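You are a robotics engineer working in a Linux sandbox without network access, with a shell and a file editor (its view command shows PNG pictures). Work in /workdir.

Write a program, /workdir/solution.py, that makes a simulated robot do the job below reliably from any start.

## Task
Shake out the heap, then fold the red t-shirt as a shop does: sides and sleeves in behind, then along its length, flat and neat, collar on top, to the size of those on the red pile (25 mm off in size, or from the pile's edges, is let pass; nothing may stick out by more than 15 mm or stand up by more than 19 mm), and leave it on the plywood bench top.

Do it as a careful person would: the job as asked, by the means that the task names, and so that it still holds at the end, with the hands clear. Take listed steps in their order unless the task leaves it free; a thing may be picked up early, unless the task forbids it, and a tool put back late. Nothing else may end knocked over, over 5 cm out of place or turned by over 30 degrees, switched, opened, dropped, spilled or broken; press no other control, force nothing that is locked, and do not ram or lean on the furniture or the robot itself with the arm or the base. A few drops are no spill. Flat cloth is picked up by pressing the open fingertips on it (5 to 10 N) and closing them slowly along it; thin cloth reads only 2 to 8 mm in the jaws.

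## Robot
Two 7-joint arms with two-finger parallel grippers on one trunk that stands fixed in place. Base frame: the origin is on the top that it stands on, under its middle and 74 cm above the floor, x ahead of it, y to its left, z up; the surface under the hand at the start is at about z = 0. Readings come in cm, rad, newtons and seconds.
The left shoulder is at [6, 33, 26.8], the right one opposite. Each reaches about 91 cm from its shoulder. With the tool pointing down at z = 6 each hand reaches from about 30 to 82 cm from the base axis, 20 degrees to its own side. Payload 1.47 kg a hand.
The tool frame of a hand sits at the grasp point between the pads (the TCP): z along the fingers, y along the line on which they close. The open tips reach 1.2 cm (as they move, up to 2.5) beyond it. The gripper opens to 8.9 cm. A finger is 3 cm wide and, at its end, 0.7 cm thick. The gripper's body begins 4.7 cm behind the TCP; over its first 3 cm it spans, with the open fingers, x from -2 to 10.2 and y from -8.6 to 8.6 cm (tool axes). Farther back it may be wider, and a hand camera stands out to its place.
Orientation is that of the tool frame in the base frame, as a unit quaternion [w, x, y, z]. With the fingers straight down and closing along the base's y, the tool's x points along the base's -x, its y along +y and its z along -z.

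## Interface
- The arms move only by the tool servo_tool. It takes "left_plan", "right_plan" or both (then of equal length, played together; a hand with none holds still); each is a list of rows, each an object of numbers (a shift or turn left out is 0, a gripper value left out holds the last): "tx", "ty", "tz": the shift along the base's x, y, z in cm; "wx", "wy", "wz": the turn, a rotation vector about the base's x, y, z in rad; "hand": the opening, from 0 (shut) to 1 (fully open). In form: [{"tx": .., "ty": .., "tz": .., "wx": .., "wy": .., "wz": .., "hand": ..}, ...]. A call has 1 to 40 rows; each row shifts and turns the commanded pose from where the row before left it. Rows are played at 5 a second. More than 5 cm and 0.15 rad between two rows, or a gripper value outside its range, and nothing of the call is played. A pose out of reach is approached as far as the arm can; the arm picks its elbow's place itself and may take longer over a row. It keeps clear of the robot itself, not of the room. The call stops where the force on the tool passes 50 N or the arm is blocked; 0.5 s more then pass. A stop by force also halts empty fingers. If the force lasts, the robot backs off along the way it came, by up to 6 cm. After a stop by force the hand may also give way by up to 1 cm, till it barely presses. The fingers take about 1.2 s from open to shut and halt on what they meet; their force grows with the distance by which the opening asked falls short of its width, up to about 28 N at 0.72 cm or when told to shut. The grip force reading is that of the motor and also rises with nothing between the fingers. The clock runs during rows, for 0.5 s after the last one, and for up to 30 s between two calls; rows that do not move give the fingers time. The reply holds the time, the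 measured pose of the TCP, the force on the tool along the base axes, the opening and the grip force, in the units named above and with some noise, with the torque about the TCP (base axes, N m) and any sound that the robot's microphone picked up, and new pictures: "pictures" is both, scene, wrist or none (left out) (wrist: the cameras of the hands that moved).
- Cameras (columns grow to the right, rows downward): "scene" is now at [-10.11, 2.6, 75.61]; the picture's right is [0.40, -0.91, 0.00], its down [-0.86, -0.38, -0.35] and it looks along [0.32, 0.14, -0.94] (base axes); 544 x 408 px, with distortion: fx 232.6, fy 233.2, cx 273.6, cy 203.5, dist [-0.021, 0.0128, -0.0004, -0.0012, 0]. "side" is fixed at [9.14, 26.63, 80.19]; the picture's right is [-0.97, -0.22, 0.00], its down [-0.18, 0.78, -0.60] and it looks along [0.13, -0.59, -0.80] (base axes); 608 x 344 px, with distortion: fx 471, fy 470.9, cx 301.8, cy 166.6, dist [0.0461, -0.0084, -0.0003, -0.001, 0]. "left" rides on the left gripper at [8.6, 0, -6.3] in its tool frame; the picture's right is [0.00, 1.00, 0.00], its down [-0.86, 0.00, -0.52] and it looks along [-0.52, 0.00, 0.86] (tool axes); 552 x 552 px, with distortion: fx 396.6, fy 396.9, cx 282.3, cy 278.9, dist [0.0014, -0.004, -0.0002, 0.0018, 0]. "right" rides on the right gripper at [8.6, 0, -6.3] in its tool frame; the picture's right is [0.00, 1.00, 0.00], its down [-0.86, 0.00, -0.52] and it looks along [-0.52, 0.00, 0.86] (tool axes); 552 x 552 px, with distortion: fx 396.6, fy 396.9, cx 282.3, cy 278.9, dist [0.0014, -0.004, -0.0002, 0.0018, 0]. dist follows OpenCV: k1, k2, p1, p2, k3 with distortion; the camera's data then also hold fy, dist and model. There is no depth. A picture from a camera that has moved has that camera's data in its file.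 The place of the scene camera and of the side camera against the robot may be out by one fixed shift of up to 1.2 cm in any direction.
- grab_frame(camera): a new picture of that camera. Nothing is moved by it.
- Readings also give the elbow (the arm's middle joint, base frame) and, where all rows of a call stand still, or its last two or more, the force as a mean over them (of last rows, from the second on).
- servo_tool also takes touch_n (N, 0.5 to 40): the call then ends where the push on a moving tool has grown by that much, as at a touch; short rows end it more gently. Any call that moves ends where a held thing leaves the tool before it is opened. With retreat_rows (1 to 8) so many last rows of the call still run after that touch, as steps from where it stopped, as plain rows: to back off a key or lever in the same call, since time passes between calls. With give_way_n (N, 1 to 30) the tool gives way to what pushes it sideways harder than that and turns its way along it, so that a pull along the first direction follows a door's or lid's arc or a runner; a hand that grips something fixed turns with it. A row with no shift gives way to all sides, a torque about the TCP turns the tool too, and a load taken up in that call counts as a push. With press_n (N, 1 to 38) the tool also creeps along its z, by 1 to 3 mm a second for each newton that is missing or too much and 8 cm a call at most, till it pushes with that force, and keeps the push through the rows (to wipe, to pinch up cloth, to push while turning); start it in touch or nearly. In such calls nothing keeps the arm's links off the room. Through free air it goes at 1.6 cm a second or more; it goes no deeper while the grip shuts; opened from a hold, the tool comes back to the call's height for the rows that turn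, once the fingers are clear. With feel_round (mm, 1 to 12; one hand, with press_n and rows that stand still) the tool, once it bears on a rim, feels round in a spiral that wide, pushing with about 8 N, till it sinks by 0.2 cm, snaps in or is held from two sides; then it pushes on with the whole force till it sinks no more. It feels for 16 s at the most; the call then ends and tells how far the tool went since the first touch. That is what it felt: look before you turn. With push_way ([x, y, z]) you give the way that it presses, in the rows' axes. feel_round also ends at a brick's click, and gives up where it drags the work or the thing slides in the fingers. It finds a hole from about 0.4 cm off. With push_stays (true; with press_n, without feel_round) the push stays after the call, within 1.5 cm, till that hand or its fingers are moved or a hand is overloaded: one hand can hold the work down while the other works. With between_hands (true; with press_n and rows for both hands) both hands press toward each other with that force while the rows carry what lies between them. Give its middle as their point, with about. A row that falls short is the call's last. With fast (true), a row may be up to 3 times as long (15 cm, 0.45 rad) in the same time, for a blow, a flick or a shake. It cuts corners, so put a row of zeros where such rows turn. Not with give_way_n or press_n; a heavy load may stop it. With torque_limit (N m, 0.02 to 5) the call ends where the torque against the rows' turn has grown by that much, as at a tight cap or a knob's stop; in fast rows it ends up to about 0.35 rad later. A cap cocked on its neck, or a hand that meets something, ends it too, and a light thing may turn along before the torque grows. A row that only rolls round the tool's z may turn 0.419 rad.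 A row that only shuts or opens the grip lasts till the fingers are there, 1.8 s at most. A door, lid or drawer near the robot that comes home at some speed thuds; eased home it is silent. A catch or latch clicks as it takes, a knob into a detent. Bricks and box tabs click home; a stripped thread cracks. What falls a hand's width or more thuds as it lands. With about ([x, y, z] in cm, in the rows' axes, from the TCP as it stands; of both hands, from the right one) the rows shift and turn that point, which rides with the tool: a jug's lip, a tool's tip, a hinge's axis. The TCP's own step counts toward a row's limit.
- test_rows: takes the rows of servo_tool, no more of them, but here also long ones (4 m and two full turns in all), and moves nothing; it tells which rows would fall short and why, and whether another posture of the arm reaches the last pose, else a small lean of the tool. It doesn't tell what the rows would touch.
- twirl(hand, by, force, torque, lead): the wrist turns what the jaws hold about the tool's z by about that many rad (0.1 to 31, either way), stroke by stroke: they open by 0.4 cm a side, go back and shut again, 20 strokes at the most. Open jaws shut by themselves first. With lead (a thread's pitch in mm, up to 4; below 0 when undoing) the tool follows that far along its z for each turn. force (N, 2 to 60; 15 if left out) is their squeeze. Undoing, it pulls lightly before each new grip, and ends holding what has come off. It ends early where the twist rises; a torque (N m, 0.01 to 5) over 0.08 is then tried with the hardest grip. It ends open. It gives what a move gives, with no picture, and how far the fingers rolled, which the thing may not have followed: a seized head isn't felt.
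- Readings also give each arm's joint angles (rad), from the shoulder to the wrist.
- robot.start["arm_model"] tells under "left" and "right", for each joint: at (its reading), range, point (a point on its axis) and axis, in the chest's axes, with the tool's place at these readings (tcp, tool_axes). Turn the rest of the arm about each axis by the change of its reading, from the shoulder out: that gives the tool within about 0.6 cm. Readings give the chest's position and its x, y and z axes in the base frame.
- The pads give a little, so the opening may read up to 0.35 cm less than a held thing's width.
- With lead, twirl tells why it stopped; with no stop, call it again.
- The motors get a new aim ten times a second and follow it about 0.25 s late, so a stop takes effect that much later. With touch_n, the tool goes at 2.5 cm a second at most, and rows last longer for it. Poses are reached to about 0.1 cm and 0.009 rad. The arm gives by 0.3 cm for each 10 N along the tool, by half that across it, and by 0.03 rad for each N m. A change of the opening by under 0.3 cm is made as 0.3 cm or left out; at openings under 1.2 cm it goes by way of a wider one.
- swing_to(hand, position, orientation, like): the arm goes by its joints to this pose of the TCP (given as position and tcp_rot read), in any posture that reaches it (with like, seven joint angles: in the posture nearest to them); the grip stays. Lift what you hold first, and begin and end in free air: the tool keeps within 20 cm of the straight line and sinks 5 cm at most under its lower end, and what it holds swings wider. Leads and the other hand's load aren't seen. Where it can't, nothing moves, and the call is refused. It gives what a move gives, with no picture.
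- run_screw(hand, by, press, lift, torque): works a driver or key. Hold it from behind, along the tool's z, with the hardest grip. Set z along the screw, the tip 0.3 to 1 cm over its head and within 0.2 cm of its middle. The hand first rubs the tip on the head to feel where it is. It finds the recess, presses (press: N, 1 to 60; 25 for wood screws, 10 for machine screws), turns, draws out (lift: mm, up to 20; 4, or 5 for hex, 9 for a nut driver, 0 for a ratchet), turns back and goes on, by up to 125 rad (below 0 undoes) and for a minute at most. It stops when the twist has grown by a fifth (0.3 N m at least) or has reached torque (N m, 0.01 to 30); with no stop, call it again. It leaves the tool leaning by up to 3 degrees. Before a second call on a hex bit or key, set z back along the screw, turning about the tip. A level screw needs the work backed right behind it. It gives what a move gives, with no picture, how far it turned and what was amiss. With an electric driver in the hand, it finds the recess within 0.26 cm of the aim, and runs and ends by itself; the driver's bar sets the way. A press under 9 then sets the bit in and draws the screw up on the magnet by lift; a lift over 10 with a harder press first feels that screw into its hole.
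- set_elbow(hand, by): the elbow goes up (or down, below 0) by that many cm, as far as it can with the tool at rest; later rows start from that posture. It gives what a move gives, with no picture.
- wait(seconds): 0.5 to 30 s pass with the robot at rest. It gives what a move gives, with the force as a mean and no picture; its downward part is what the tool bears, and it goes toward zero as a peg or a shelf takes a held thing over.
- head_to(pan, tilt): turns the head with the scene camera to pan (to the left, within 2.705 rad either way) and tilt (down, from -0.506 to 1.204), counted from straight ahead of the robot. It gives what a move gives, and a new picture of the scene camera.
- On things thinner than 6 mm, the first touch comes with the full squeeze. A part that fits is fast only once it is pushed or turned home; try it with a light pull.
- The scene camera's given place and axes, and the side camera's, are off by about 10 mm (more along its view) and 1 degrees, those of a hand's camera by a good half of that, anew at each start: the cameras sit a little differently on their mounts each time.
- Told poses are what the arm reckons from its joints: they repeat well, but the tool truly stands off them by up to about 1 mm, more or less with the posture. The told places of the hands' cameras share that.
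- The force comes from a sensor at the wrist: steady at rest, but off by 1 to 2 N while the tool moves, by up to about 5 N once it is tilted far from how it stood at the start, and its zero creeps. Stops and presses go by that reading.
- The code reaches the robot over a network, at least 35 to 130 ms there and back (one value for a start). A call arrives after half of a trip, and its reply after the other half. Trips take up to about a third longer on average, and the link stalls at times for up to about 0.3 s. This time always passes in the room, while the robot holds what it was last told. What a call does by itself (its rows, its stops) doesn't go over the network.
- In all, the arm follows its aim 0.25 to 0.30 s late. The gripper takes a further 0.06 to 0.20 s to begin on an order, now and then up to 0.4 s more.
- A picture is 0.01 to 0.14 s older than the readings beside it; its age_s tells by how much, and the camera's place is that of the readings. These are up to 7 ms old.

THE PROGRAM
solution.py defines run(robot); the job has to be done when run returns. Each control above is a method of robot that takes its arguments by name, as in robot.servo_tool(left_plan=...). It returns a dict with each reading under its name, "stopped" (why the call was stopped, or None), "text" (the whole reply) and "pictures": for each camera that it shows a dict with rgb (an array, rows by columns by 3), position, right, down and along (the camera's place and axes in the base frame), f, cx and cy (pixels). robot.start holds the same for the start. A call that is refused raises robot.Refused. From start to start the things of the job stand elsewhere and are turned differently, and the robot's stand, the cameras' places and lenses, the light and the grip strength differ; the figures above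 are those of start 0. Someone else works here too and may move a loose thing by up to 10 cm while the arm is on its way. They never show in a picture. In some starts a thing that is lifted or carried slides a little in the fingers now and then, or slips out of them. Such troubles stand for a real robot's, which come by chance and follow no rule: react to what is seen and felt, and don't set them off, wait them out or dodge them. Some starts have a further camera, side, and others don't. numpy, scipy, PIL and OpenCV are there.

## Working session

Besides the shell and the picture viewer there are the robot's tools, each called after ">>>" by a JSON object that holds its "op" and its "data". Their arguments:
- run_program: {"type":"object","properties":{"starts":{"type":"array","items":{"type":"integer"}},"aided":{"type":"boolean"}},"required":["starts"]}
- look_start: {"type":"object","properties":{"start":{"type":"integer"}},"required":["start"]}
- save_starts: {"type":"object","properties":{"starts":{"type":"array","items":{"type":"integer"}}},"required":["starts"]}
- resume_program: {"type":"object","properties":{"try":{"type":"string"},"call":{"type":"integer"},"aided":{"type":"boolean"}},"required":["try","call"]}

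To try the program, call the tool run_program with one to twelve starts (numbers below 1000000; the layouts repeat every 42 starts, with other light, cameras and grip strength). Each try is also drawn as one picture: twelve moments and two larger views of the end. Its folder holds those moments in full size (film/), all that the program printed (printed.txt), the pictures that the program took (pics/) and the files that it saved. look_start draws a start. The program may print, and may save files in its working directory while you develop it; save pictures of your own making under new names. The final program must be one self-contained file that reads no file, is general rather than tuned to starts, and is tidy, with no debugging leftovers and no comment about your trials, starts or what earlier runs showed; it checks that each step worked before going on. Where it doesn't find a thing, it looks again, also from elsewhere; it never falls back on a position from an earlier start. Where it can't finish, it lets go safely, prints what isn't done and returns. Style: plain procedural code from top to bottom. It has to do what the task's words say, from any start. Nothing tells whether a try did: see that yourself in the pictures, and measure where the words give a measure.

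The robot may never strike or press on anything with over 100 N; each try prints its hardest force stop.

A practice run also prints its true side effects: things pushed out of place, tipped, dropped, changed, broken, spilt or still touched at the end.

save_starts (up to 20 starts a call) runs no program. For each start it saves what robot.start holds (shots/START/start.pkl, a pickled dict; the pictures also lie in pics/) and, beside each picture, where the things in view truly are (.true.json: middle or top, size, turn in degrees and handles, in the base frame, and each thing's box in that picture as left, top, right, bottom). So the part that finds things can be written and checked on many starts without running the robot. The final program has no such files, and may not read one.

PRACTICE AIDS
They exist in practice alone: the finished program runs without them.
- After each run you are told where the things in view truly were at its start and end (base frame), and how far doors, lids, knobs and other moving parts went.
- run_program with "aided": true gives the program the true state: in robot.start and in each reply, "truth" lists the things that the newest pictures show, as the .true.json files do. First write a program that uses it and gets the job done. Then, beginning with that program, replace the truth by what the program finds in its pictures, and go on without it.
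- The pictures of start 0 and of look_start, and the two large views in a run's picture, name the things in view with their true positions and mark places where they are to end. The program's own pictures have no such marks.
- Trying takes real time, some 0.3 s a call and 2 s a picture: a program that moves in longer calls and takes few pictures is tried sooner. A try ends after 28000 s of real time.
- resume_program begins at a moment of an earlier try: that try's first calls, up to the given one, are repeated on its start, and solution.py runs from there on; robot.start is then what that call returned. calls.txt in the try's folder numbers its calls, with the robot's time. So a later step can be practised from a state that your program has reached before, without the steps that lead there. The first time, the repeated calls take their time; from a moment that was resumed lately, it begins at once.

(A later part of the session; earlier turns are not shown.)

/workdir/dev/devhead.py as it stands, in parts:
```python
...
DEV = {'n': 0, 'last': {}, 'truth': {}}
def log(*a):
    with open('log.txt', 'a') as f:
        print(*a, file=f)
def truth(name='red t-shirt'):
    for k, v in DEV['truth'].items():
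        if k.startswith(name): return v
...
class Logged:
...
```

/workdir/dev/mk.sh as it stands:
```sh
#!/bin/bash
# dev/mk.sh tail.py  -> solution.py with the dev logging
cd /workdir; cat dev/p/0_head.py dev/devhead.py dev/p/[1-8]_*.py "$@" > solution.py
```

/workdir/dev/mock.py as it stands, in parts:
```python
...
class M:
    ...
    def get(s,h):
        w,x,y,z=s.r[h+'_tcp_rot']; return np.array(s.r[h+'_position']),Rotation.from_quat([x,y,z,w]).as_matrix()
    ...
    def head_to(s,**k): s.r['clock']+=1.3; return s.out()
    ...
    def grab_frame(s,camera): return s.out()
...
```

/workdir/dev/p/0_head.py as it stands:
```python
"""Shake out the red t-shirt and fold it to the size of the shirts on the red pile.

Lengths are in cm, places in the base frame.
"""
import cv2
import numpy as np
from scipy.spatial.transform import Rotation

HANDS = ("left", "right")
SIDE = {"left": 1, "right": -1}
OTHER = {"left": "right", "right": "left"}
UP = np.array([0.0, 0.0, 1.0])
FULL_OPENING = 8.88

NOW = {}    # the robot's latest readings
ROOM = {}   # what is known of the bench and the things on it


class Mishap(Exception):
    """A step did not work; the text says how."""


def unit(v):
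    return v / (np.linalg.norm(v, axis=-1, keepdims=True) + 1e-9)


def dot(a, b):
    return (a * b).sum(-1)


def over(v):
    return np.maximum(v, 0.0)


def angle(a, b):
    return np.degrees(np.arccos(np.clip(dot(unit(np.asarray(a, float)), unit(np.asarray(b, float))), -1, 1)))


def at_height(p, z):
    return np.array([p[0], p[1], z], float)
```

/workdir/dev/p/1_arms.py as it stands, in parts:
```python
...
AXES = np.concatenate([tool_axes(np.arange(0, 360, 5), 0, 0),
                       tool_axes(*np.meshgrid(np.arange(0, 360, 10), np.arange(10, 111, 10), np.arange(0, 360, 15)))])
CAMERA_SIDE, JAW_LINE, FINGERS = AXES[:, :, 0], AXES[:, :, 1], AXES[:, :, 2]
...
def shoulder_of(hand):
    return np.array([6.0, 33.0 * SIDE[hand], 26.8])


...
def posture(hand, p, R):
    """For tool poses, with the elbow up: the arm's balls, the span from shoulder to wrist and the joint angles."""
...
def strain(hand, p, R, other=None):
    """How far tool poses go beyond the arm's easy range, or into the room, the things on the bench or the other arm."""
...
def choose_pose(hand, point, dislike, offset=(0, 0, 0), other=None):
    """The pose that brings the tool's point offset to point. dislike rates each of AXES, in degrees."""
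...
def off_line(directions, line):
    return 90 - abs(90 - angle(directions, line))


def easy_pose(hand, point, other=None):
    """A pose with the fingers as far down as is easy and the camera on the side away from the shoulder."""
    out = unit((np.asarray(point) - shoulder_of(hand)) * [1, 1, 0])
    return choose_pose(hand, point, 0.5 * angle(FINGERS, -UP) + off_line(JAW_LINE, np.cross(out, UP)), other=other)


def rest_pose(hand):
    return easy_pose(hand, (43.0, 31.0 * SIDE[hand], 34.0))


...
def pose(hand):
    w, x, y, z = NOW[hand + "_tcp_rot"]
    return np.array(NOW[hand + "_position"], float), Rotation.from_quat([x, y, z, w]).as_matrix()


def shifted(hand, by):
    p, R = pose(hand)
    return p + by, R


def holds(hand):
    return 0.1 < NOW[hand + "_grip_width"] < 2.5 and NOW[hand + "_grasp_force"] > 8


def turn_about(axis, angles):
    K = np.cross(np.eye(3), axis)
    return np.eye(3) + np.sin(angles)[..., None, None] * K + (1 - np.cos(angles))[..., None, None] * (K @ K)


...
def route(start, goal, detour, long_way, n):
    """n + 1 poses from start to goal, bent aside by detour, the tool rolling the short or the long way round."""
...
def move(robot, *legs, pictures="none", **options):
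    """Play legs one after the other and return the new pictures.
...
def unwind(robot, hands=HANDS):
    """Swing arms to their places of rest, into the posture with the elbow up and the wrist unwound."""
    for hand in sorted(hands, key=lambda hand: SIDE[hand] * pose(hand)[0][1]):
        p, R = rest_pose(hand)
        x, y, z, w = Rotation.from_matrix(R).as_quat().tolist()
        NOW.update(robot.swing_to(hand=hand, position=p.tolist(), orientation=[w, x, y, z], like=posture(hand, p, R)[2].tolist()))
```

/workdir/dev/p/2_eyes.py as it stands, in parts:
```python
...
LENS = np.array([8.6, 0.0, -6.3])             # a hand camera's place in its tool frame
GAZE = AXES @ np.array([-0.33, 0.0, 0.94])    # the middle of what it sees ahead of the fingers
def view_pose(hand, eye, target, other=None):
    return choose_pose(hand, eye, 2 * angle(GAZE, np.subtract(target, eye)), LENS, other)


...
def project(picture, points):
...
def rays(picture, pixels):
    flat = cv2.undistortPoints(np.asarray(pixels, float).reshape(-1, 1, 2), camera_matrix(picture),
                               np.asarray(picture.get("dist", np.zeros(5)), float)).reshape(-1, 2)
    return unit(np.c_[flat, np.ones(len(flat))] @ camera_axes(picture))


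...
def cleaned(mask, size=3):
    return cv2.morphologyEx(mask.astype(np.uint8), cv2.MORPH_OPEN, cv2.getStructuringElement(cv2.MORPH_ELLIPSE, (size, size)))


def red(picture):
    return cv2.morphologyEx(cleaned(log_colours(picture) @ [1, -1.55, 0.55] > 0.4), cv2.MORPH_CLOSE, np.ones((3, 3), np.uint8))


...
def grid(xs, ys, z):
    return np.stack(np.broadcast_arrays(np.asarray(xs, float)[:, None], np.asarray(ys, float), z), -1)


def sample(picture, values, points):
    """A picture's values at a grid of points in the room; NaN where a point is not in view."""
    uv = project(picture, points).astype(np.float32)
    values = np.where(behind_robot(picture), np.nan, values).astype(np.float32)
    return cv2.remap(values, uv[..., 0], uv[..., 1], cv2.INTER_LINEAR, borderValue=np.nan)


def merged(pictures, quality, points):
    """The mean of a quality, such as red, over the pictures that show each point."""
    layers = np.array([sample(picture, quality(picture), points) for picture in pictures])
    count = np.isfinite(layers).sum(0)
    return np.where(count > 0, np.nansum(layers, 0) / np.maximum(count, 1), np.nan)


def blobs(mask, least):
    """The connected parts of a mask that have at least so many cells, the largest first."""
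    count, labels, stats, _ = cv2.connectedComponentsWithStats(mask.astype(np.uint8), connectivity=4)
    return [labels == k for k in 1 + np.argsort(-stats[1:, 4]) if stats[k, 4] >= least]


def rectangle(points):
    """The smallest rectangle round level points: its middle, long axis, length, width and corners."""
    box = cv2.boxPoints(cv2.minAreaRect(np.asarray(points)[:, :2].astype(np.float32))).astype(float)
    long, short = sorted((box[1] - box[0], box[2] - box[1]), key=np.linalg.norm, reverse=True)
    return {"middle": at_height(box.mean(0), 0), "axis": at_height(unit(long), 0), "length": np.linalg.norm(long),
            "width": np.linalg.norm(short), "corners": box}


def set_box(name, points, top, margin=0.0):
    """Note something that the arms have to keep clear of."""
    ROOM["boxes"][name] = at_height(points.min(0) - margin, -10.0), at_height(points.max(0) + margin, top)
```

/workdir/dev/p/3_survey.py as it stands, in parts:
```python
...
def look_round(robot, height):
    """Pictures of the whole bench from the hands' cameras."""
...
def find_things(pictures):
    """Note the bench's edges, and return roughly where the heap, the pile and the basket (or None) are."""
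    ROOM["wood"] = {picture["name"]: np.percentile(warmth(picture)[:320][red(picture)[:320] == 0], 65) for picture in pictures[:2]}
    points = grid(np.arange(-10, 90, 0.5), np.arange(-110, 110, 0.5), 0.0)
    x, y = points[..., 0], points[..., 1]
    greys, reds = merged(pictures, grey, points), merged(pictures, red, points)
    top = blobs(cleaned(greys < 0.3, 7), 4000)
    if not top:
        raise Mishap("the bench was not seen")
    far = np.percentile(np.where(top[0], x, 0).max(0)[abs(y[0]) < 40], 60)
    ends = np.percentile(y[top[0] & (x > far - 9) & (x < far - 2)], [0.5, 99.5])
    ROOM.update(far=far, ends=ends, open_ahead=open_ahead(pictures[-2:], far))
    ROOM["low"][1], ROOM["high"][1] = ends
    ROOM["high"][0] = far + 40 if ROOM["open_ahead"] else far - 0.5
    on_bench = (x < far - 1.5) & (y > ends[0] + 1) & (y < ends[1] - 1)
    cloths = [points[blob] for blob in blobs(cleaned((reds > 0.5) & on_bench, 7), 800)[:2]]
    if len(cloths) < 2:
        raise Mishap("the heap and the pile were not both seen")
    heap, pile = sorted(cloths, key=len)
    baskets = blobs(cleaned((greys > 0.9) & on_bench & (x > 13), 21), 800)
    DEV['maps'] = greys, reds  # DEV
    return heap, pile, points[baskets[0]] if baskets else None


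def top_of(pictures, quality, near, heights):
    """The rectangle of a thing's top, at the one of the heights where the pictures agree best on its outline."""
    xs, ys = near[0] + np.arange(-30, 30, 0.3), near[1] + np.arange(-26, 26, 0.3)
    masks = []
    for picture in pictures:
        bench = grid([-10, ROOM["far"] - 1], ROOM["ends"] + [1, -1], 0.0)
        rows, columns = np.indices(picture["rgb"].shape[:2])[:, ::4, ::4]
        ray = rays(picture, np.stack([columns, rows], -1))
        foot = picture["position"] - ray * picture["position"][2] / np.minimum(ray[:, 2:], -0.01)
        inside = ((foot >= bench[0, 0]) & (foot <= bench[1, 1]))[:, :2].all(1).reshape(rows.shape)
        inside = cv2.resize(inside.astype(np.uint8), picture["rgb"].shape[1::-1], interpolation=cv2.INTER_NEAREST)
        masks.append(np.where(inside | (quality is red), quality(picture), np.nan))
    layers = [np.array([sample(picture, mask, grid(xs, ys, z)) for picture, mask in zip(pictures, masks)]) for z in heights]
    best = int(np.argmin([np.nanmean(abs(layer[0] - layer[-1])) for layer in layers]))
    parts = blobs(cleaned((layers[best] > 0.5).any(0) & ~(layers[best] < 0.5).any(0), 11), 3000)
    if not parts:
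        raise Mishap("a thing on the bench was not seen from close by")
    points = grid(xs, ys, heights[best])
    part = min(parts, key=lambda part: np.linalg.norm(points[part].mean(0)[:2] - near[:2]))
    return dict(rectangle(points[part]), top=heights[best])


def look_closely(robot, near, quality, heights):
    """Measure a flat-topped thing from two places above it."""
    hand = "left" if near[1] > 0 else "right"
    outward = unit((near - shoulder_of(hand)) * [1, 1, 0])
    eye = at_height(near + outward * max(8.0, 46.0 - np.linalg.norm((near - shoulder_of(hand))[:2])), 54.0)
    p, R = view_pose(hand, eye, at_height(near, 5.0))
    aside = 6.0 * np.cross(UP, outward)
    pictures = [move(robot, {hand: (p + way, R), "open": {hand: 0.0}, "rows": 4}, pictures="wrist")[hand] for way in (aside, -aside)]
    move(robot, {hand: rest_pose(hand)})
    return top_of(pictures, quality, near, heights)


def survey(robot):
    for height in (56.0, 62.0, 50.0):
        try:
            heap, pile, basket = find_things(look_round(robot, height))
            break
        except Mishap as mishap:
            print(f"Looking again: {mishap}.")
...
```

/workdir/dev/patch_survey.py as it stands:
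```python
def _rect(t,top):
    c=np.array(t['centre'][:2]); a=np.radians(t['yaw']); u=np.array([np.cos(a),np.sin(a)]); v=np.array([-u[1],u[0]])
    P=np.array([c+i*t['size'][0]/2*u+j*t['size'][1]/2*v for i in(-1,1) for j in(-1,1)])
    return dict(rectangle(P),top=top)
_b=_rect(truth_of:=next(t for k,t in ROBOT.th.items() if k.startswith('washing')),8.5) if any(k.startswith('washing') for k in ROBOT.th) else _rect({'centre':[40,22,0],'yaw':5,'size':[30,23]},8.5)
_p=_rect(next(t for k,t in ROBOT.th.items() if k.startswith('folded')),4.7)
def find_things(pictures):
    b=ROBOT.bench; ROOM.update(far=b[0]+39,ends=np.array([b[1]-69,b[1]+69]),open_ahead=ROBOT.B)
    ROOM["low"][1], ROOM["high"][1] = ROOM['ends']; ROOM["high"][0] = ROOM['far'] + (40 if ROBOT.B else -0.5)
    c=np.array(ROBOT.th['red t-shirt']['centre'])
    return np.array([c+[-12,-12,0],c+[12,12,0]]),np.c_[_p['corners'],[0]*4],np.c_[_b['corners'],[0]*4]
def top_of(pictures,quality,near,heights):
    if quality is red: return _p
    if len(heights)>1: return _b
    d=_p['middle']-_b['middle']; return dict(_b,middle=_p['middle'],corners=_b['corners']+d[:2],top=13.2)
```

View /workdir/dev/t.png

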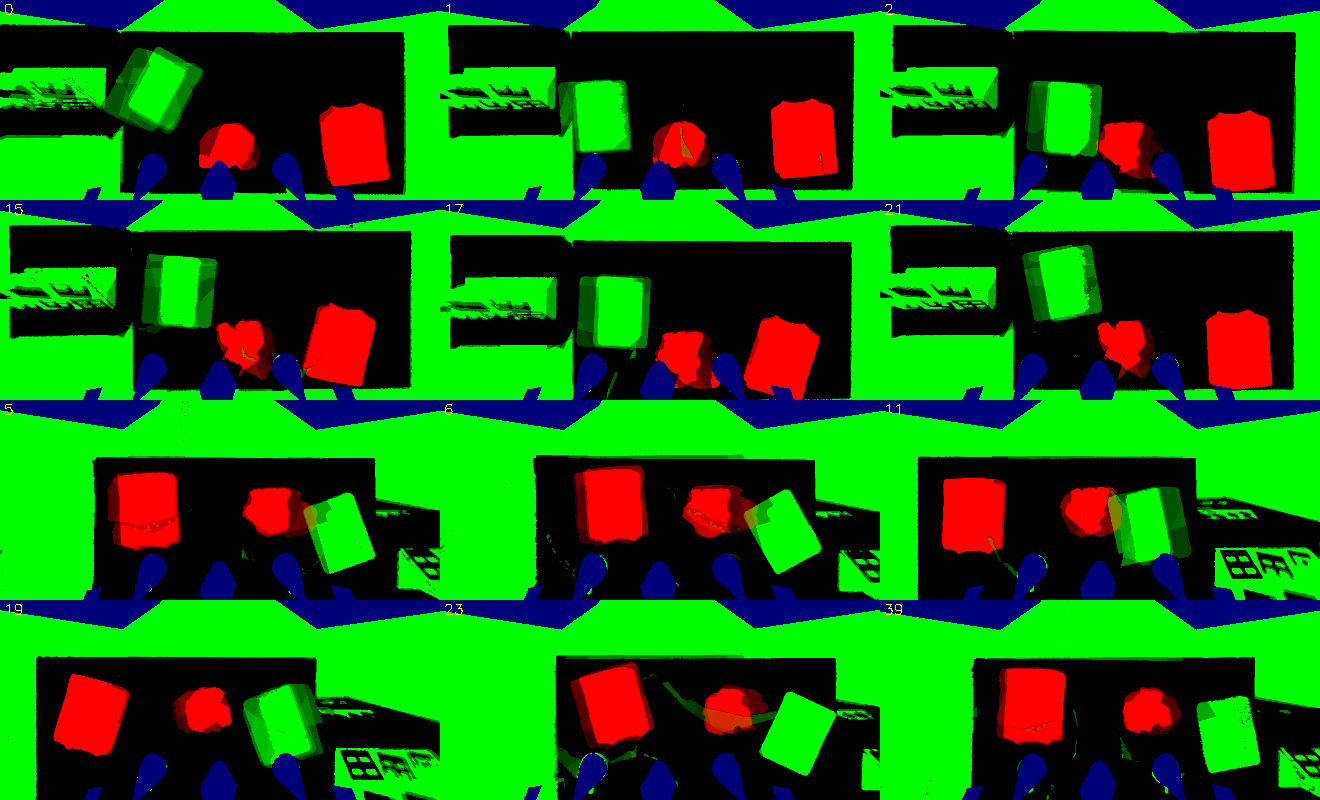

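```bash
cd /workdir; python3 - <<'EOF'
p='dev/p/3_survey.py'; s=open(p).read()
s=s.replace('''    ends = np.percentile(y[top[0] & (x > far - 9) & (x < far - 2)], [0.5, 99.5])
''','''    spans = [np.percentile(y[top[0] & (abs(x - strip) < 4)], [0.5, 99.5]) for strip in (4.0, far - 6)]
    ends = np.array([max(spans[0][0], spans[1][0]), min(spans[0][1], spans[1][1])])
''')
a=s.index('def top_of'); 
s=s[:a]+'''def top_of(pictures, quality, near, heights):
    """The rectangle of a thing's top, at the one of the heights where the pictures agree best on its outline."""
    xs, ys = near[0] + np.arange(-30, 30, 0.3), near[1] + np.arange(-26, 26, 0.3)
    masks = []
    for picture in pictures:
        rows, columns = np.indices(picture["rgb"].shape[:2])[:, ::4, ::4]
        ray = rays(picture, np.stack([columns, rows], -1))
        foot = picture["position"] - ray * picture["position"][2] / np.minimum(ray[:, 2:], -0.01)
        inside = (foot[:, 0] < ROOM["far"] - 1) & (abs(foot[:, 1] - ROOM["ends"].mean()) < np.ptp(ROOM["ends"]) / 2 - 1)
        inside = cv2.resize(inside.reshape(rows.shape).astype(np.uint8), picture["rgb"].shape[1::-1], interpolation=cv2.INTER_NEAREST)
        masks.append(np.where(inside | (quality is red), quality(picture), np.nan))
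    layers = [np.array([sample(picture, mask, grid(xs, ys, z)) for picture, mask in zip(pictures, masks)]) for z in heights]
    best = int(np.argmin([np.nanmean(abs(layer[0] - layer[-1])) for layer in layers]))
    parts = blobs(cleaned((layers[best] > 0.5).any(0) & ~(layers[best] < 0.5).any(0), 11), 3000)
    if not parts:
        raise Mishap("a thing on the bench was not seen from close by")
    points = grid(xs, ys, heights[best])
    part = min(parts, key=lambda part: np.linalg.norm(points[part].mean(0)[:2] - near[:2]))
    return dict(rectangle(points[part]), top=heights[best])


def look_closely(robot, near, level=0.0):
    """Two pictures of a place on the bench from above."""
    hand = "left" if near[1] > 0 else "right"
    outward = unit((near - shoulder_of(hand)) * [1, 1, 0])
    eye = at_height(near + outward * max(6.0, 44.0 - np.linalg.norm((near - shoulder_of(hand))[:2])), 55.0)
    p, R = view_pose(hand, eye, at_height(near, level + 5.0))
    aside = 6.0 * np.cross(UP, outward)
    first = move(robot, {hand: (p + aside, R), OTHER[hand]: rest_pose(OTHER[hand]), "open": {hand: 0.0}}, pictures="wrist")
    return [first[hand], move(robot, {hand: (p - aside, R), "rows": 4}, pictures="wrist")[hand]]


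def survey(robot):
    """Find the bench, the heap, the pile and the basket, and measure the last two."""
    heap, pile, basket = find_things(look_round(robot, 56.0 + 4 * ROOM["rounds"]))
    log('  bench', ROOM['far'], ROOM['ends'], ROOM['open_ahead'], 'heap', heap.mean(0), len(heap), 'pile', pile.mean(0), len(pile), 'basket', None if basket is None else basket.mean(0))  # DEV
    pile_side = int(pile[:, 1].mean() > heap[:, 1].mean())
    beyond = ROOM["ends"][1 - pile_side] + np.array([4.0, 60.0]) * (1 - 2 * pile_side)
    set_box("beyond", np.c_[[-20.0, 90.0], beyond], 6.0)
    set_box("further", np.c_[[-20.0, 90.0], beyond + 10 * (1 - 2 * pile_side)], 45.0)
    ROOM["high" if pile_side == 0 else "low"][1] = beyond[1]
    set_box("heap", heap, 15.0, 1.0)
    ROOM["pile"] = top_of(look_closely(robot, pile.mean(0)), red, pile.mean(0), np.arange(1.0, 10.0, 0.4))
    set_box("pile", ROOM["pile"]["corners"], ROOM["pile"]["top"] + 3.0, 1.0)
    ROOM["basket"] = None if basket is None else top_of(look_closely(robot, basket.mean(0)), grey, basket.mean(0), np.arange(4.0, 14.0, 0.4))
    log('  pile', {k: np.round(v, 1).tolist() for k, v in ROOM['pile'].items() if k != 'corners'}, '\\n  basket', {k: np.round(v, 2).tolist() for k, v in ROOM['basket'].items() if k != 'corners'}, '\\n ', [(t['centre'], t['yaw']) for t in (truth('folded'), truth('washing')) if t])  # DEV


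def plan_work():
    """Choose which way the shirt is to lie, where it is spread, and where it ends, clear of the basket's place."""
    basket, (low, high) = ROOM["basket"], ROOM["boxes"]["pile"]
    pile_side = np.sign(low[1] + high[1] - ROOM["ends"].sum())
    free = np.array([ROOM["ends"][0] + 2, low[1] - 3] if pile_side > 0 else [high[1] + 3, ROOM["ends"][1] - 2])
    last = free.copy()
    if basket:
        last[int(pile_side < 0)] = pile_side * ((pile_side * basket["corners"][:, 1]).max() + 2)
    way = 1 if last.mean() < 0 else -1
    size = ROOM["pile"]["length"] + 0.8, ROOM["pile"]["width"]
    ROOM.update(free=free, way=way, size=size, collar_hand=HANDS[way < 0], hem_hand=HANDS[way > 0],
                middle=np.clip(-8.0 * way, free[0] + LENGTH / 2, free[1] - LENGTH / 2),
                side_fold=ROOM["far"] + (0.5 if ROOM["open_ahead"] else -8.0),
                last_fold=way * min(max(0.0, (way * last).min() + size[0]), (way * last).max()))
    log('  work', {k: ROOM[k] for k in ('free', 'way', 'size', 'middle', 'side_fold', 'last_fold')}, last)  # DEV


# ---------------------------------------------------------------- making room

def find_basket(robot, near):
    """Where the basket stands now, close to near, the middle of its foot."""
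    basket, pictures = ROOM["basket"], look_closely(robot, near, near[2])
    size = np.round(np.array([basket["width"], basket["length"]]) / 0.3).astype(int)
    finds = []
    for turn in np.radians(np.arange(-24, 25, 2)):
        R = turn_about(UP, turn) @ np.array([basket["axis"], np.cross(UP, basket["axis"]), UP]).T
        points = near + grid(np.arange(-30, 30, 0.3), np.arange(-27, 27, 0.3), basket["top"]) @ R.T
        layer = np.nan_to_num(merged(pictures, grey, points) - 0.6)
        sums = [cv2.boxFilter(layer, -1, (size + more).tolist(), normalize=False, borderType=cv2.BORDER_CONSTANT) for more in (-10, 0, 10)]
        score = (2 * sums[1] - sums[0] - sums[2]) / (10 * size.sum())
        finds.append((score.max(), points.reshape(-1, 3)[score.argmax()] - basket["top"] * UP, R[:, 0]))
    score, foot, axis = max(finds, key=lambda find: find[0])
    log('  basket at', round(score, 2), foot, np.degrees(np.arctan2(axis[1], axis[0])).round(), (truth('washing') or {}).get('centre'))  # DEV
    if score < 0.35:
        raise Mishap("the basket was not seen")
    return foot, axis


def basket_way(foot, goal):
    """Where the basket's foot goes on a way round the front of the bench, a little above what lies beneath."""
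    half = np.ptp(ROOM["basket"]["corners"], axis=0) / 2
    front = max(ROOM["far"] - half[0] - 4.0, foot[0], goal[0])
    corners = np.array([foot[:2], [front, foot[1]], [front, goal[1]], goal[:2]])
    along = np.r_[0, np.cumsum(np.linalg.norm(np.diff(corners, axis=0), axis=1))]
    steps = np.linspace(0, along[-1], int(along[-1] / 6.0) + 2)
    way = np.c_[np.interp(steps, along, corners[:, 0]), np.interp(steps, along, corners[:, 1]), np.full(len(steps), 2.5)]
    for name in ("pile", "heap"):
        low, high = ROOM["boxes"][name]
        above = ((way[:, :2] + half > low[:2]) & (way[:, :2] - half < high[:2])).all(1)
        for step in steps[above]:
            way[:, 2] = np.maximum(way[:, 2], high[2] + 2.0 - 0.7 * over(abs(steps - step) - 7.0))
    return way


def carry_basket(robot, foot, axis, goal):
    """Take the basket by its rim and set the middle of its foot on goal. Gives where the foot came to rest."""
    basket = ROOM["basket"]
    way = np.r_[[foot], basket_way(foot, goal), [goal + 2.5 * UP]]
    choices = []
    for hand, side, turn in np.ndindex(2, 2, 2):
        hand, rim, jaws = HANDS[hand], (1 - 2 * side) * np.cross(UP, axis), (1 - 2 * turn) * np.cross(UP, axis)
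        R = np.array([np.cross(UP, jaws), jaws, -UP]).T
        places = way + rim * (basket["width"] / 2 - 0.6) + (basket["top"] - 1.8) * UP
        axes = np.broadcast_to(R, (len(way), 3, 3))
        cost = strain(hand, places, axes).max() + 0.2 * abs(posture(hand, places, axes)[2][:, 6]).max()
        choices.append((cost, hand, places, R))
    cost, hand, places, R = min(choices, key=lambda choice: choice[0])
    log('  basket choices', [round(float(c[0]), 1) for c in choices], 'heights', way[:, 2])  # DEV
    aside = easy_pose(OTHER[hand], (40.0, -38.0 * SIDE[hand], 62.0))
    move(robot, {hand: (places[0] + 16 * UP, R), OTHER[hand]: aside, "open": {hand: 5.0}}, {hand: (places[0] + 6 * UP, R), "step": 4.0})
    move(robot, {hand: (places[0], R), "step": 0.5}, touch_n=8.0)
    if NOW["stopped"] or not (move(robot, {"open": {hand: 0.0}}) or holds(hand)):
        raise Mishap("the basket's rim was missed")
    move(robot, *[{hand: (p, R), "step": 8.0} for p in places[1:-1]], {hand: (places[-1], R), "step": 3.0})
    move(robot, {hand: shifted(hand, -5.0 * UP), "step": 0.5}, touch_n=4.0)
    level = foot[2] + pose(hand)[0][2] - places[0][2]
    log('  set down at', level)  # DEV
    move(robot, {"open": {hand: 5.0}, "rows": 3}, {hand: shifted(hand, 16 * UP), "step": 6.0})
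    return at_height(goal, level)
'''
open(p,'w').write(s)
p='dev/p/0_head.py'; s=open(p).read()
s=s.replace('''FULL_OPENING = 8.88
''','''FULL_OPENING = 8.88
LENGTH, BODY_WIDTH, SLEEVE_SPAN, SLEEVE_HEIGHT = 62.0, 44.0, 64.0, 50.0   # the t-shirt's cut, roughly
''')
open(p,'w').write(s)
EOF
cat > dev/p/4_cloth.py <<'EOF'


# ---------------------------------------------------------------- handling cloth

TIPS = np.array([0.0, 0.0, 2.4])   # where the fingers end, in the tool frame
AHEAD, LEFT = np.eye(3)[:2]


def tips(hand):
    p, R = pose(hand)
    return p + R @ TIPS


def holding_pose(hand, point, fingers, other=None):
    """A pose that holds cloth at point, with the fingers about along the given way and the camera not beneath them."""
    turn = np.degrees(np.arccos(np.clip(((AXES * pose(hand)[1]).sum((1, 2)) - 1) / 2, -1, 1)))
    return choose_pose(hand, point, 0.6 * angle(FINGERS, fingers) + 0.15 * turn + 60 * over(-CAMERA_SIDE[:, 2]), TIPS, other)


def holding_poses(points, fingers):
    """Poses of both hands that keep clear of each other."""
    first = holding_pose("left", points["left"], fingers["left"])
    right = holding_pose("right", points["right"], fingers["right"], first)
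    return {"left": holding_pose("left", points["left"], fingers["left"], right), "right": right}


def glide(starts, ways, ends, step):
    """Legs that lead the fingertips through the points of ways while the tools turn evenly from starts to ends."""
    count = len(ways["left"])
    axes = {hand: route(starts[hand], ends[hand], np.zeros(3), 0, count)[1][1:] for hand in HANDS}
    return [dict({hand: (ways[hand][k] - axes[hand][k] @ TIPS, axes[hand][k]) for hand in HANDS}, step=step) for k in range(count)]


def let_go(*hands):
    """Legs that open hands a little."""
    return [{"open": dict.fromkeys(hands, 3.5), "rows": 3}]


def look_down(robot, middle, hands=HANDS, first=()):
    """Pictures from above of the bench round y = middle. The legs first are played beforehand."""
    leg = {}
    for hand in hands:
        y = middle + (15.0 * SIDE[hand] if len(hands) == 2 else 0.0)
        eye = np.array([45.0, y + 3.0 * SIDE[hand], 57.0])
        gaze = np.array([0.5 * ROOM["side_fold"] + 10.0, y, 0.0]) - eye
        line = AHEAD if len(hands) == 2 else LEFT
        other = leg.get(OTHER[hand], None if len(hands) == 2 else pose(OTHER[hand]))
        leg[hand] = choose_pose(hand, eye, 2 * angle(GAZE, gaze) + 0.6 * off_line(JAW_LINE, line), LENS, other)
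    pictures = move(robot, *first, leg, pictures="wrist")
    return [pictures[hand] for hand in hands]


def shirt_in(pictures):
    """The points of the bench that the shirt covers."""
    points = grid(np.arange(5.0, ROOM["far"] + 8, 0.25), np.arange(*ROOM["ends"], 0.25), 0.7)
    low, high = ROOM["boxes"]["pile"]
    on_pile = ((points > low - 1.5) & (points < high + 1.5)).all(-1)
    parts = blobs(cleaned((merged(pictures, red, points) > 0.45) & ~on_pile, 5), 2000)
    if not parts:
        raise Mishap("the shirt was not seen")
    return points[parts[0]]


def corner_of(points, way):
    """The corner of a patch that lies farthest along way, and the direction from it into the patch."""
    reach = points @ unit(np.asarray(way, float))
    tip = points[reach.argmax()]
    tip = points[(reach > reach.max() - 0.3) & (np.linalg.norm(points - tip, axis=1) < 2.0)].mean(0)
    return at_height(tip, 0.0), unit(points[np.linalg.norm(points - tip, axis=1) < 6.0].mean(0) - tip)


def pinch(robot, grips, opening=5.0, lean=0 * UP):
    """Pick up cloth from the bench. grips gives, by hand, the place and the line along which the jaws close."""
    poses = {}
    for hand in list(grips) * len(grips):
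        point, line = grips[hand]
        dislike = 1.5 * off_line(JAW_LINE, line) + 0.6 * angle(FINGERS, lean - UP) + 2000 * abs(JAW_LINE[:, 2]) + 200 * over(-0.3 - CAMERA_SIDE[:, 2])
        other = poses.get(OTHER[hand], None if len(grips) == 2 else pose(OTHER[hand]))
        poses[hand] = choose_pose(hand, at_height(point, 0.9), dislike, TIPS, other)
    poses = {hand: (p + 1.5 * abs(R[2, 0]) * UP, R) for hand, (p, R) in poses.items()}
    move(robot, dict({hand: (p + 9 * UP, R) for hand, (p, R) in poses.items()}, open=dict.fromkeys(grips, opening)),
         dict({hand: (p + 2 * UP, R) for hand, (p, R) in poses.items()}, step=4.0), dict(poses, step=2.0), pictures=DEV.get('pics', 'none'))
    closing = [{"open": dict.fromkeys(grips, width)} for width in np.linspace(opening, 0.0, 6)]
    move(robot, {}, *closing, {}, press_n=7.0, push_way=[0, 0, -1], pictures=DEV.get('pics', 'none'))
    if not all(map(holds, grips)):
        raise Mishap("the fingers did not catch the cloth")


# ---------------------------------------------------------------- shaking out

def pick_up(robot, shirt):
    """Take the part of the heap that sticks out farthest, of those that a hand gets at easily."""
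    middle = shirt.mean(0)
    choices = []
    for turn in np.radians(np.arange(0, 360, 20)):
        tip, inward = corner_of(shirt, [np.cos(turn), np.sin(turn), 0])
        bulk = (np.linalg.norm(shirt - tip, axis=1) < 7.0).mean() * len(shirt) / 16
        for hand in HANDS:
            point = tip + 2.5 * inward
            cost = strain(hand, *easy_pose(hand, at_height(point, 3.0))) + 0.2 * over(25 - point[0])
            choices.append((bulk + 10 * cost + 0.2 * np.linalg.norm(point - shoulder_of(hand)), hand, point, inward))
    _, hand, point, inward = min(choices, key=lambda choice: choice[0])
    move(robot, {OTHER[hand]: rest_pose(OTHER[hand])})
    pinch(robot, {hand: (point, np.cross(UP, inward))})


def lowest_ray(picture, near):
    """The ray of a picture to the lowest end of the cloth that hangs above near."""
    count, labels = cv2.connectedComponents(red(picture))
    line = np.clip(project(picture, near + np.outer(np.arange(2.0, 30.0), UP)), 0, np.array(labels.shape[::-1]) - 1).astype(int)
    nearby = cv2.polylines(np.zeros(labels.shape, np.uint8), [line.astype(np.int32)], False, 1, 25) > 0
    votes = np.bincount(labels[nearby], minlength=count + 1)[1:]
    if votes.max() < 30:
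        raise Mishap("the hanging shirt was not seen")
    rows, columns = np.nonzero(labels == 1 + votes.argmax())
    ray = rays(picture, np.c_[columns, rows])
    toward = unit((near - picture["position"]) * [1, 1, 0])
    points = picture["position"] + ray * (dot(near - picture["position"], toward) / np.maximum(ray @ toward, 0.05))[:, None]
    points = points[(np.linalg.norm((points - near)[:, :2], axis=1) < 16) & (points[:, 2] > 8)]
    tip = points[points[:, 2].argmin()]
    end = points[(points[:, 2] < tip[2] + 2.5) & (np.linalg.norm(points - tip, axis=1) < 5)]
    return np.array(picture["position"], float), unit(at_height(end.mean(0), tip[2]) - picture["position"])


def meeting(lines, weights):
    """The point nearest to some lines, each a point and a direction."""
    across = [weight * (np.eye(3) - np.outer(way, way)) for (_, way), weight in zip(lines, weights)]
    return np.linalg.solve(sum(across), sum(part @ point for part, (point, _) in zip(across, lines)))


def catch_lowest(robot, holder):
    """Let the shirt hang from one hand and take its lowest end with the other."""
    hand = OTHER[holder]
    top = np.array([36.0, 0.4 * ROOM["middle"] + 5.0 * SIDE[holder], 91.0])
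    wait = easy_pose(hand, (46.0, top[1] + 38.0 * SIDE[hand], 42.0))
    halfway = holding_pose(holder, at_height(top, max(50.0, tips(holder)[2])), -UP)
    scene = move(robot, {holder: halfway, hand: wait, "open": {hand: FULL_OPENING}}, {holder: holding_pose(holder, top, -UP)},
                 {"rows": 2}, pictures="scene")["scene"]
    lines = [(top, UP), lowest_ray(scene, at_height(top, 35.0))]
    tip = meeting(lines, [1, 1])
    log('  tip by scene', tip)  # DEV
    way = unit(np.array([0.25, SIDE[holder], 0.0]))
    dislike = angle(FINGERS, way - 0.55 * UP) + 300 * abs(JAW_LINE[:, 2]) + 100 * over(CAMERA_SIDE[:, 2])
    R = choose_pose(hand, tip - 10 * way, dislike, other=pose(holder))[1]
    way = unit(R[:, 2] * [1, 1, 0])
    for turn, back in ((0.6 * SIDE[holder], 16.0), (0.0, 10.0)):
        turned = turn_about(UP, np.array(turn))
        picture = move(robot, {hand: (tip - back * turned @ way + 1.5 * UP, turned @ R)}, {}, pictures="wrist")[hand]
        lines.append(lowest_ray(picture, tip))
        tip = meeting(lines, [0.02, 0.02, 1, 1])
        log('  tip', tip, [round(float(np.linalg.norm(np.cross(tip - a, b))), 1) for a, b in lines])  # DEV
    grip = tip + 1.7 * UP - 0.3 * way
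    move(robot, {hand: (grip - 6 * way, R), "step": 4.9}, {hand: (grip, R), "step": 4.0, "open": {hand: 7.0}},
         {"open": {hand: 0.0}}, pictures=DEV.get('pics', 'none'))
    if not holds(hand):
        raise Mishap("the lowest end was missed")
    return hand


def level_poses(span, x, y, z):
    points = {hand: np.array([x, y + SIDE[hand] * span / 2, z]) for hand in HANDS}
    return holding_poses(points, {hand: np.array([0.5, -0.8 * SIDE[hand], -1.0]) for hand in HANDS})


def raise_level(robot, span, z):
    """Bring both hands, which hold the shirt, level with each other."""
    y = np.clip(0.0, ROOM["free"][0] + span / 2, ROOM["free"][1] - span / 2)
    move(robot, dict(level_poses(span, 38.0, y, z), step=8.0))


def shake(robot):
    """Draw the held edge taut, shake the shirt, and return the edge's length."""
    move(robot, dict({hand: shifted(hand, 11.0 * SIDE[hand] * LEFT) for hand in HANDS}, step=0.5), touch_n=3.0, pictures=DEV.get('pics', 'none'))
    length = np.linalg.norm(tips("left") - tips("right"))
    slack = [dict({hand: shifted(hand, -by * SIDE[hand] * LEFT + dz * UP) for hand in HANDS}, step=14.0) for by, dz in ((4, -10), (1, 0))]
    move(robot, *slack * 2, {}, pictures="scene")
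    log('  length', length)  # DEV
    return length - 2.0


def lay_across(robot, span, depth):
    """Lay the shirt, which hangs by depth, on the bench with its lowest part toward the robot."""
    y = np.clip(0.0, ROOM["free"][0] + span / 2, ROOM["free"][1] - span / 2)
    end = min(64.0, ROOM["high"][0] - 7.0)
    move(robot, dict(level_poses(span, 25.0, y, depth + 3), step=7.0), dict(level_poses(span, 33.0, y, depth - 7), step=5.0),
         dict(level_poses(span, end, y, depth - 34), step=7.0), pictures=DEV.get('pics', 'none'))
    return y


def take_near_corner(robot, hand, y, way):
    """Let go with one hand and take with it the corner of the lying shirt that is farthest along way."""
    first = let_go(hand) + [{hand: shifted(hand, 10 * UP - 4 * AHEAD), "step": 6.0}]
    shirt = shirt_in(look_down(robot, y, [hand], first))
    tip, inward = corner_of(shirt, way)
    log('  corner', tip, inward)  # DEV
    pinch(robot, {hand: (tip + 2.8 * inward, np.cross(UP, inward))}, 4.5)


# ---------------------------------------------------------------- folding

def lay_and_fold(robot, span):
    """Lay the shirt, held by a hem corner and the sleeve of that side, away from the robot, and fold that side in."""
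    hem, collar, way, fold = ROOM["hem_hand"], ROOM["collar_hand"], ROOM["way"], ROOM["side_fold"]
    flaps = {hem: (BODY_WIDTH - ROOM["size"][1]) / 2 - 1.0, collar: (SLEEVE_SPAN - ROOM["size"][1]) / 2 - 2.0}
    y = {hem: ROOM["middle"] - way * (LENGTH / 2 - 1.5)}
    y[collar] = y[hem] + way * np.sqrt(span ** 2 - (flaps[collar] - flaps[hem]) ** 2)
    forward = dict.fromkeys(HANDS, 0.8 * AHEAD - UP)

    def key(x_hem, z_hem, x_collar, z_collar, shift=0.0):
        return {hem: np.array([x_hem, y[hem] + way * shift, z_hem]), collar: np.array([x_collar, y[collar] + way * shift, z_collar])}

    unfolded = {hand: fold + flaps[hand] for hand in HANDS}
    stop = min(fold + 5.0, ROOM["high"][0] - 3.0)
    inward = {hand: np.array([0.3, -SIDE[hand], -0.8]) for hand in HANDS}
    poses = [holding_poses(key(24, 65, 23, 65, 4), inward), holding_poses(key(27, 58, 28, 58, 4), inward),
             holding_poses(key(unfolded[hem] - 44, 39, unfolded[collar] - 46, 39, 3), inward),
             holding_poses(key(unfolded[hem] - 17, 20, unfolded[collar] - 19, 23), forward),
             holding_poses(key(stop, 5.0, stop, 17.0), forward)]
    back = {hand: [np.array([fold - t * flaps[hand], y[hand], 2.0 + h * flaps[hand]]) for t, h in ((0, 0.75), (0.5, 0.55), (0.85, 0.25), (1, 0))] for hand in HANDS}
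    move(robot, dict(poses[0], step=6.0), {}, *[dict(leg, step=6.0) for leg in poses[1:]], pictures=DEV.get('pics', 'none'))
    move(robot, *glide(poses[-1], back, poses[-1], 4.0), pictures=DEV.get('pics', 'none'))


def release():
    """Legs that open both hands and draw them away from the cloth."""
    return let_go(*HANDS) + [dict({hand: shifted(hand, 7 * UP - 4 * pose(hand)[1][:, 2]) for hand in HANDS}, step=4.0)]


def far_edge(shirt):
    """A point on the lying shirt's far edge, the way along it toward the collar, and the way across, toward the robot."""
    rows = np.unique(shirt[:, 1])
    rows = rows[(rows > rows.min() + 7) & (rows < rows.max() - 9)][::4]
    slope, offset = np.polyfit(rows, [shirt[shirt[:, 1] == y, 0].max() for y in rows], 1)
    along = unit(np.array([slope, 1.0, 0.0]))
    return np.array([offset, 0.0, 0.0]), ROOM["way"] * along, np.cross(UP, along)


def take_near_side(robot, shirt):
    """Pinch the hem corner and the sleeve that lie toward the robot."""
    origin, along, across = far_edge(shirt)
    grips = {}
    for hand, way in ((ROOM["hem_hand"], across - along), (ROOM["collar_hand"], across + 0.25 * along)):
        tip, inward = corner_of(shirt, way)
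        log('  near corner', hand, tip, inward, 'across', dot(tip - origin, across), 'along', dot(tip - origin, along))  # DEV
        if DEV['var']['jaws'] == 0: grips[hand] = tip + 2.8 * inward, np.cross(UP, inward)  # DEV
        elif DEV['var']['jaws'] == 1: grips[hand] = tip + 1.8 * inward, inward  # DEV
        else: grips[hand] = tip + 2.4 * inward + 0.3 * across, across  # DEV
    pinch(robot, grips, 4.5)


def fold_near_side(robot, shirt):
    origin, along, across = far_edge(shirt)
    take_near_side(robot, shirt)
    ways = {}
    for hand in HANDS:
        flap = dot(tips(hand) - origin, across) - ROOM["size"][1]
        ways[hand] = [at_height(tips(hand) - t * flap * across, 2.0 + h * flap) for t, h in ((0.2, 0.35), (0.6, 0.6), (1, 0.7), (1.5, 0.55), (1.85, 0.25), (2, 0))]
        log('  flap', hand, flap)  # DEV
    ends = holding_poses({hand: ways[hand][-1] for hand in HANDS}, dict.fromkeys(HANDS, DEV['var']['lean'] * across - UP))
    move(robot, *glide({hand: pose(hand) for hand in HANDS}, ways, ends, 4.9), pictures=DEV.get('pics', 'none'))


def fold_length(robot, shirt):
    """Take the strip by its shoulders, draw it into place and turn its upper part over onto the lower."""
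    strip = rectangle(shirt)
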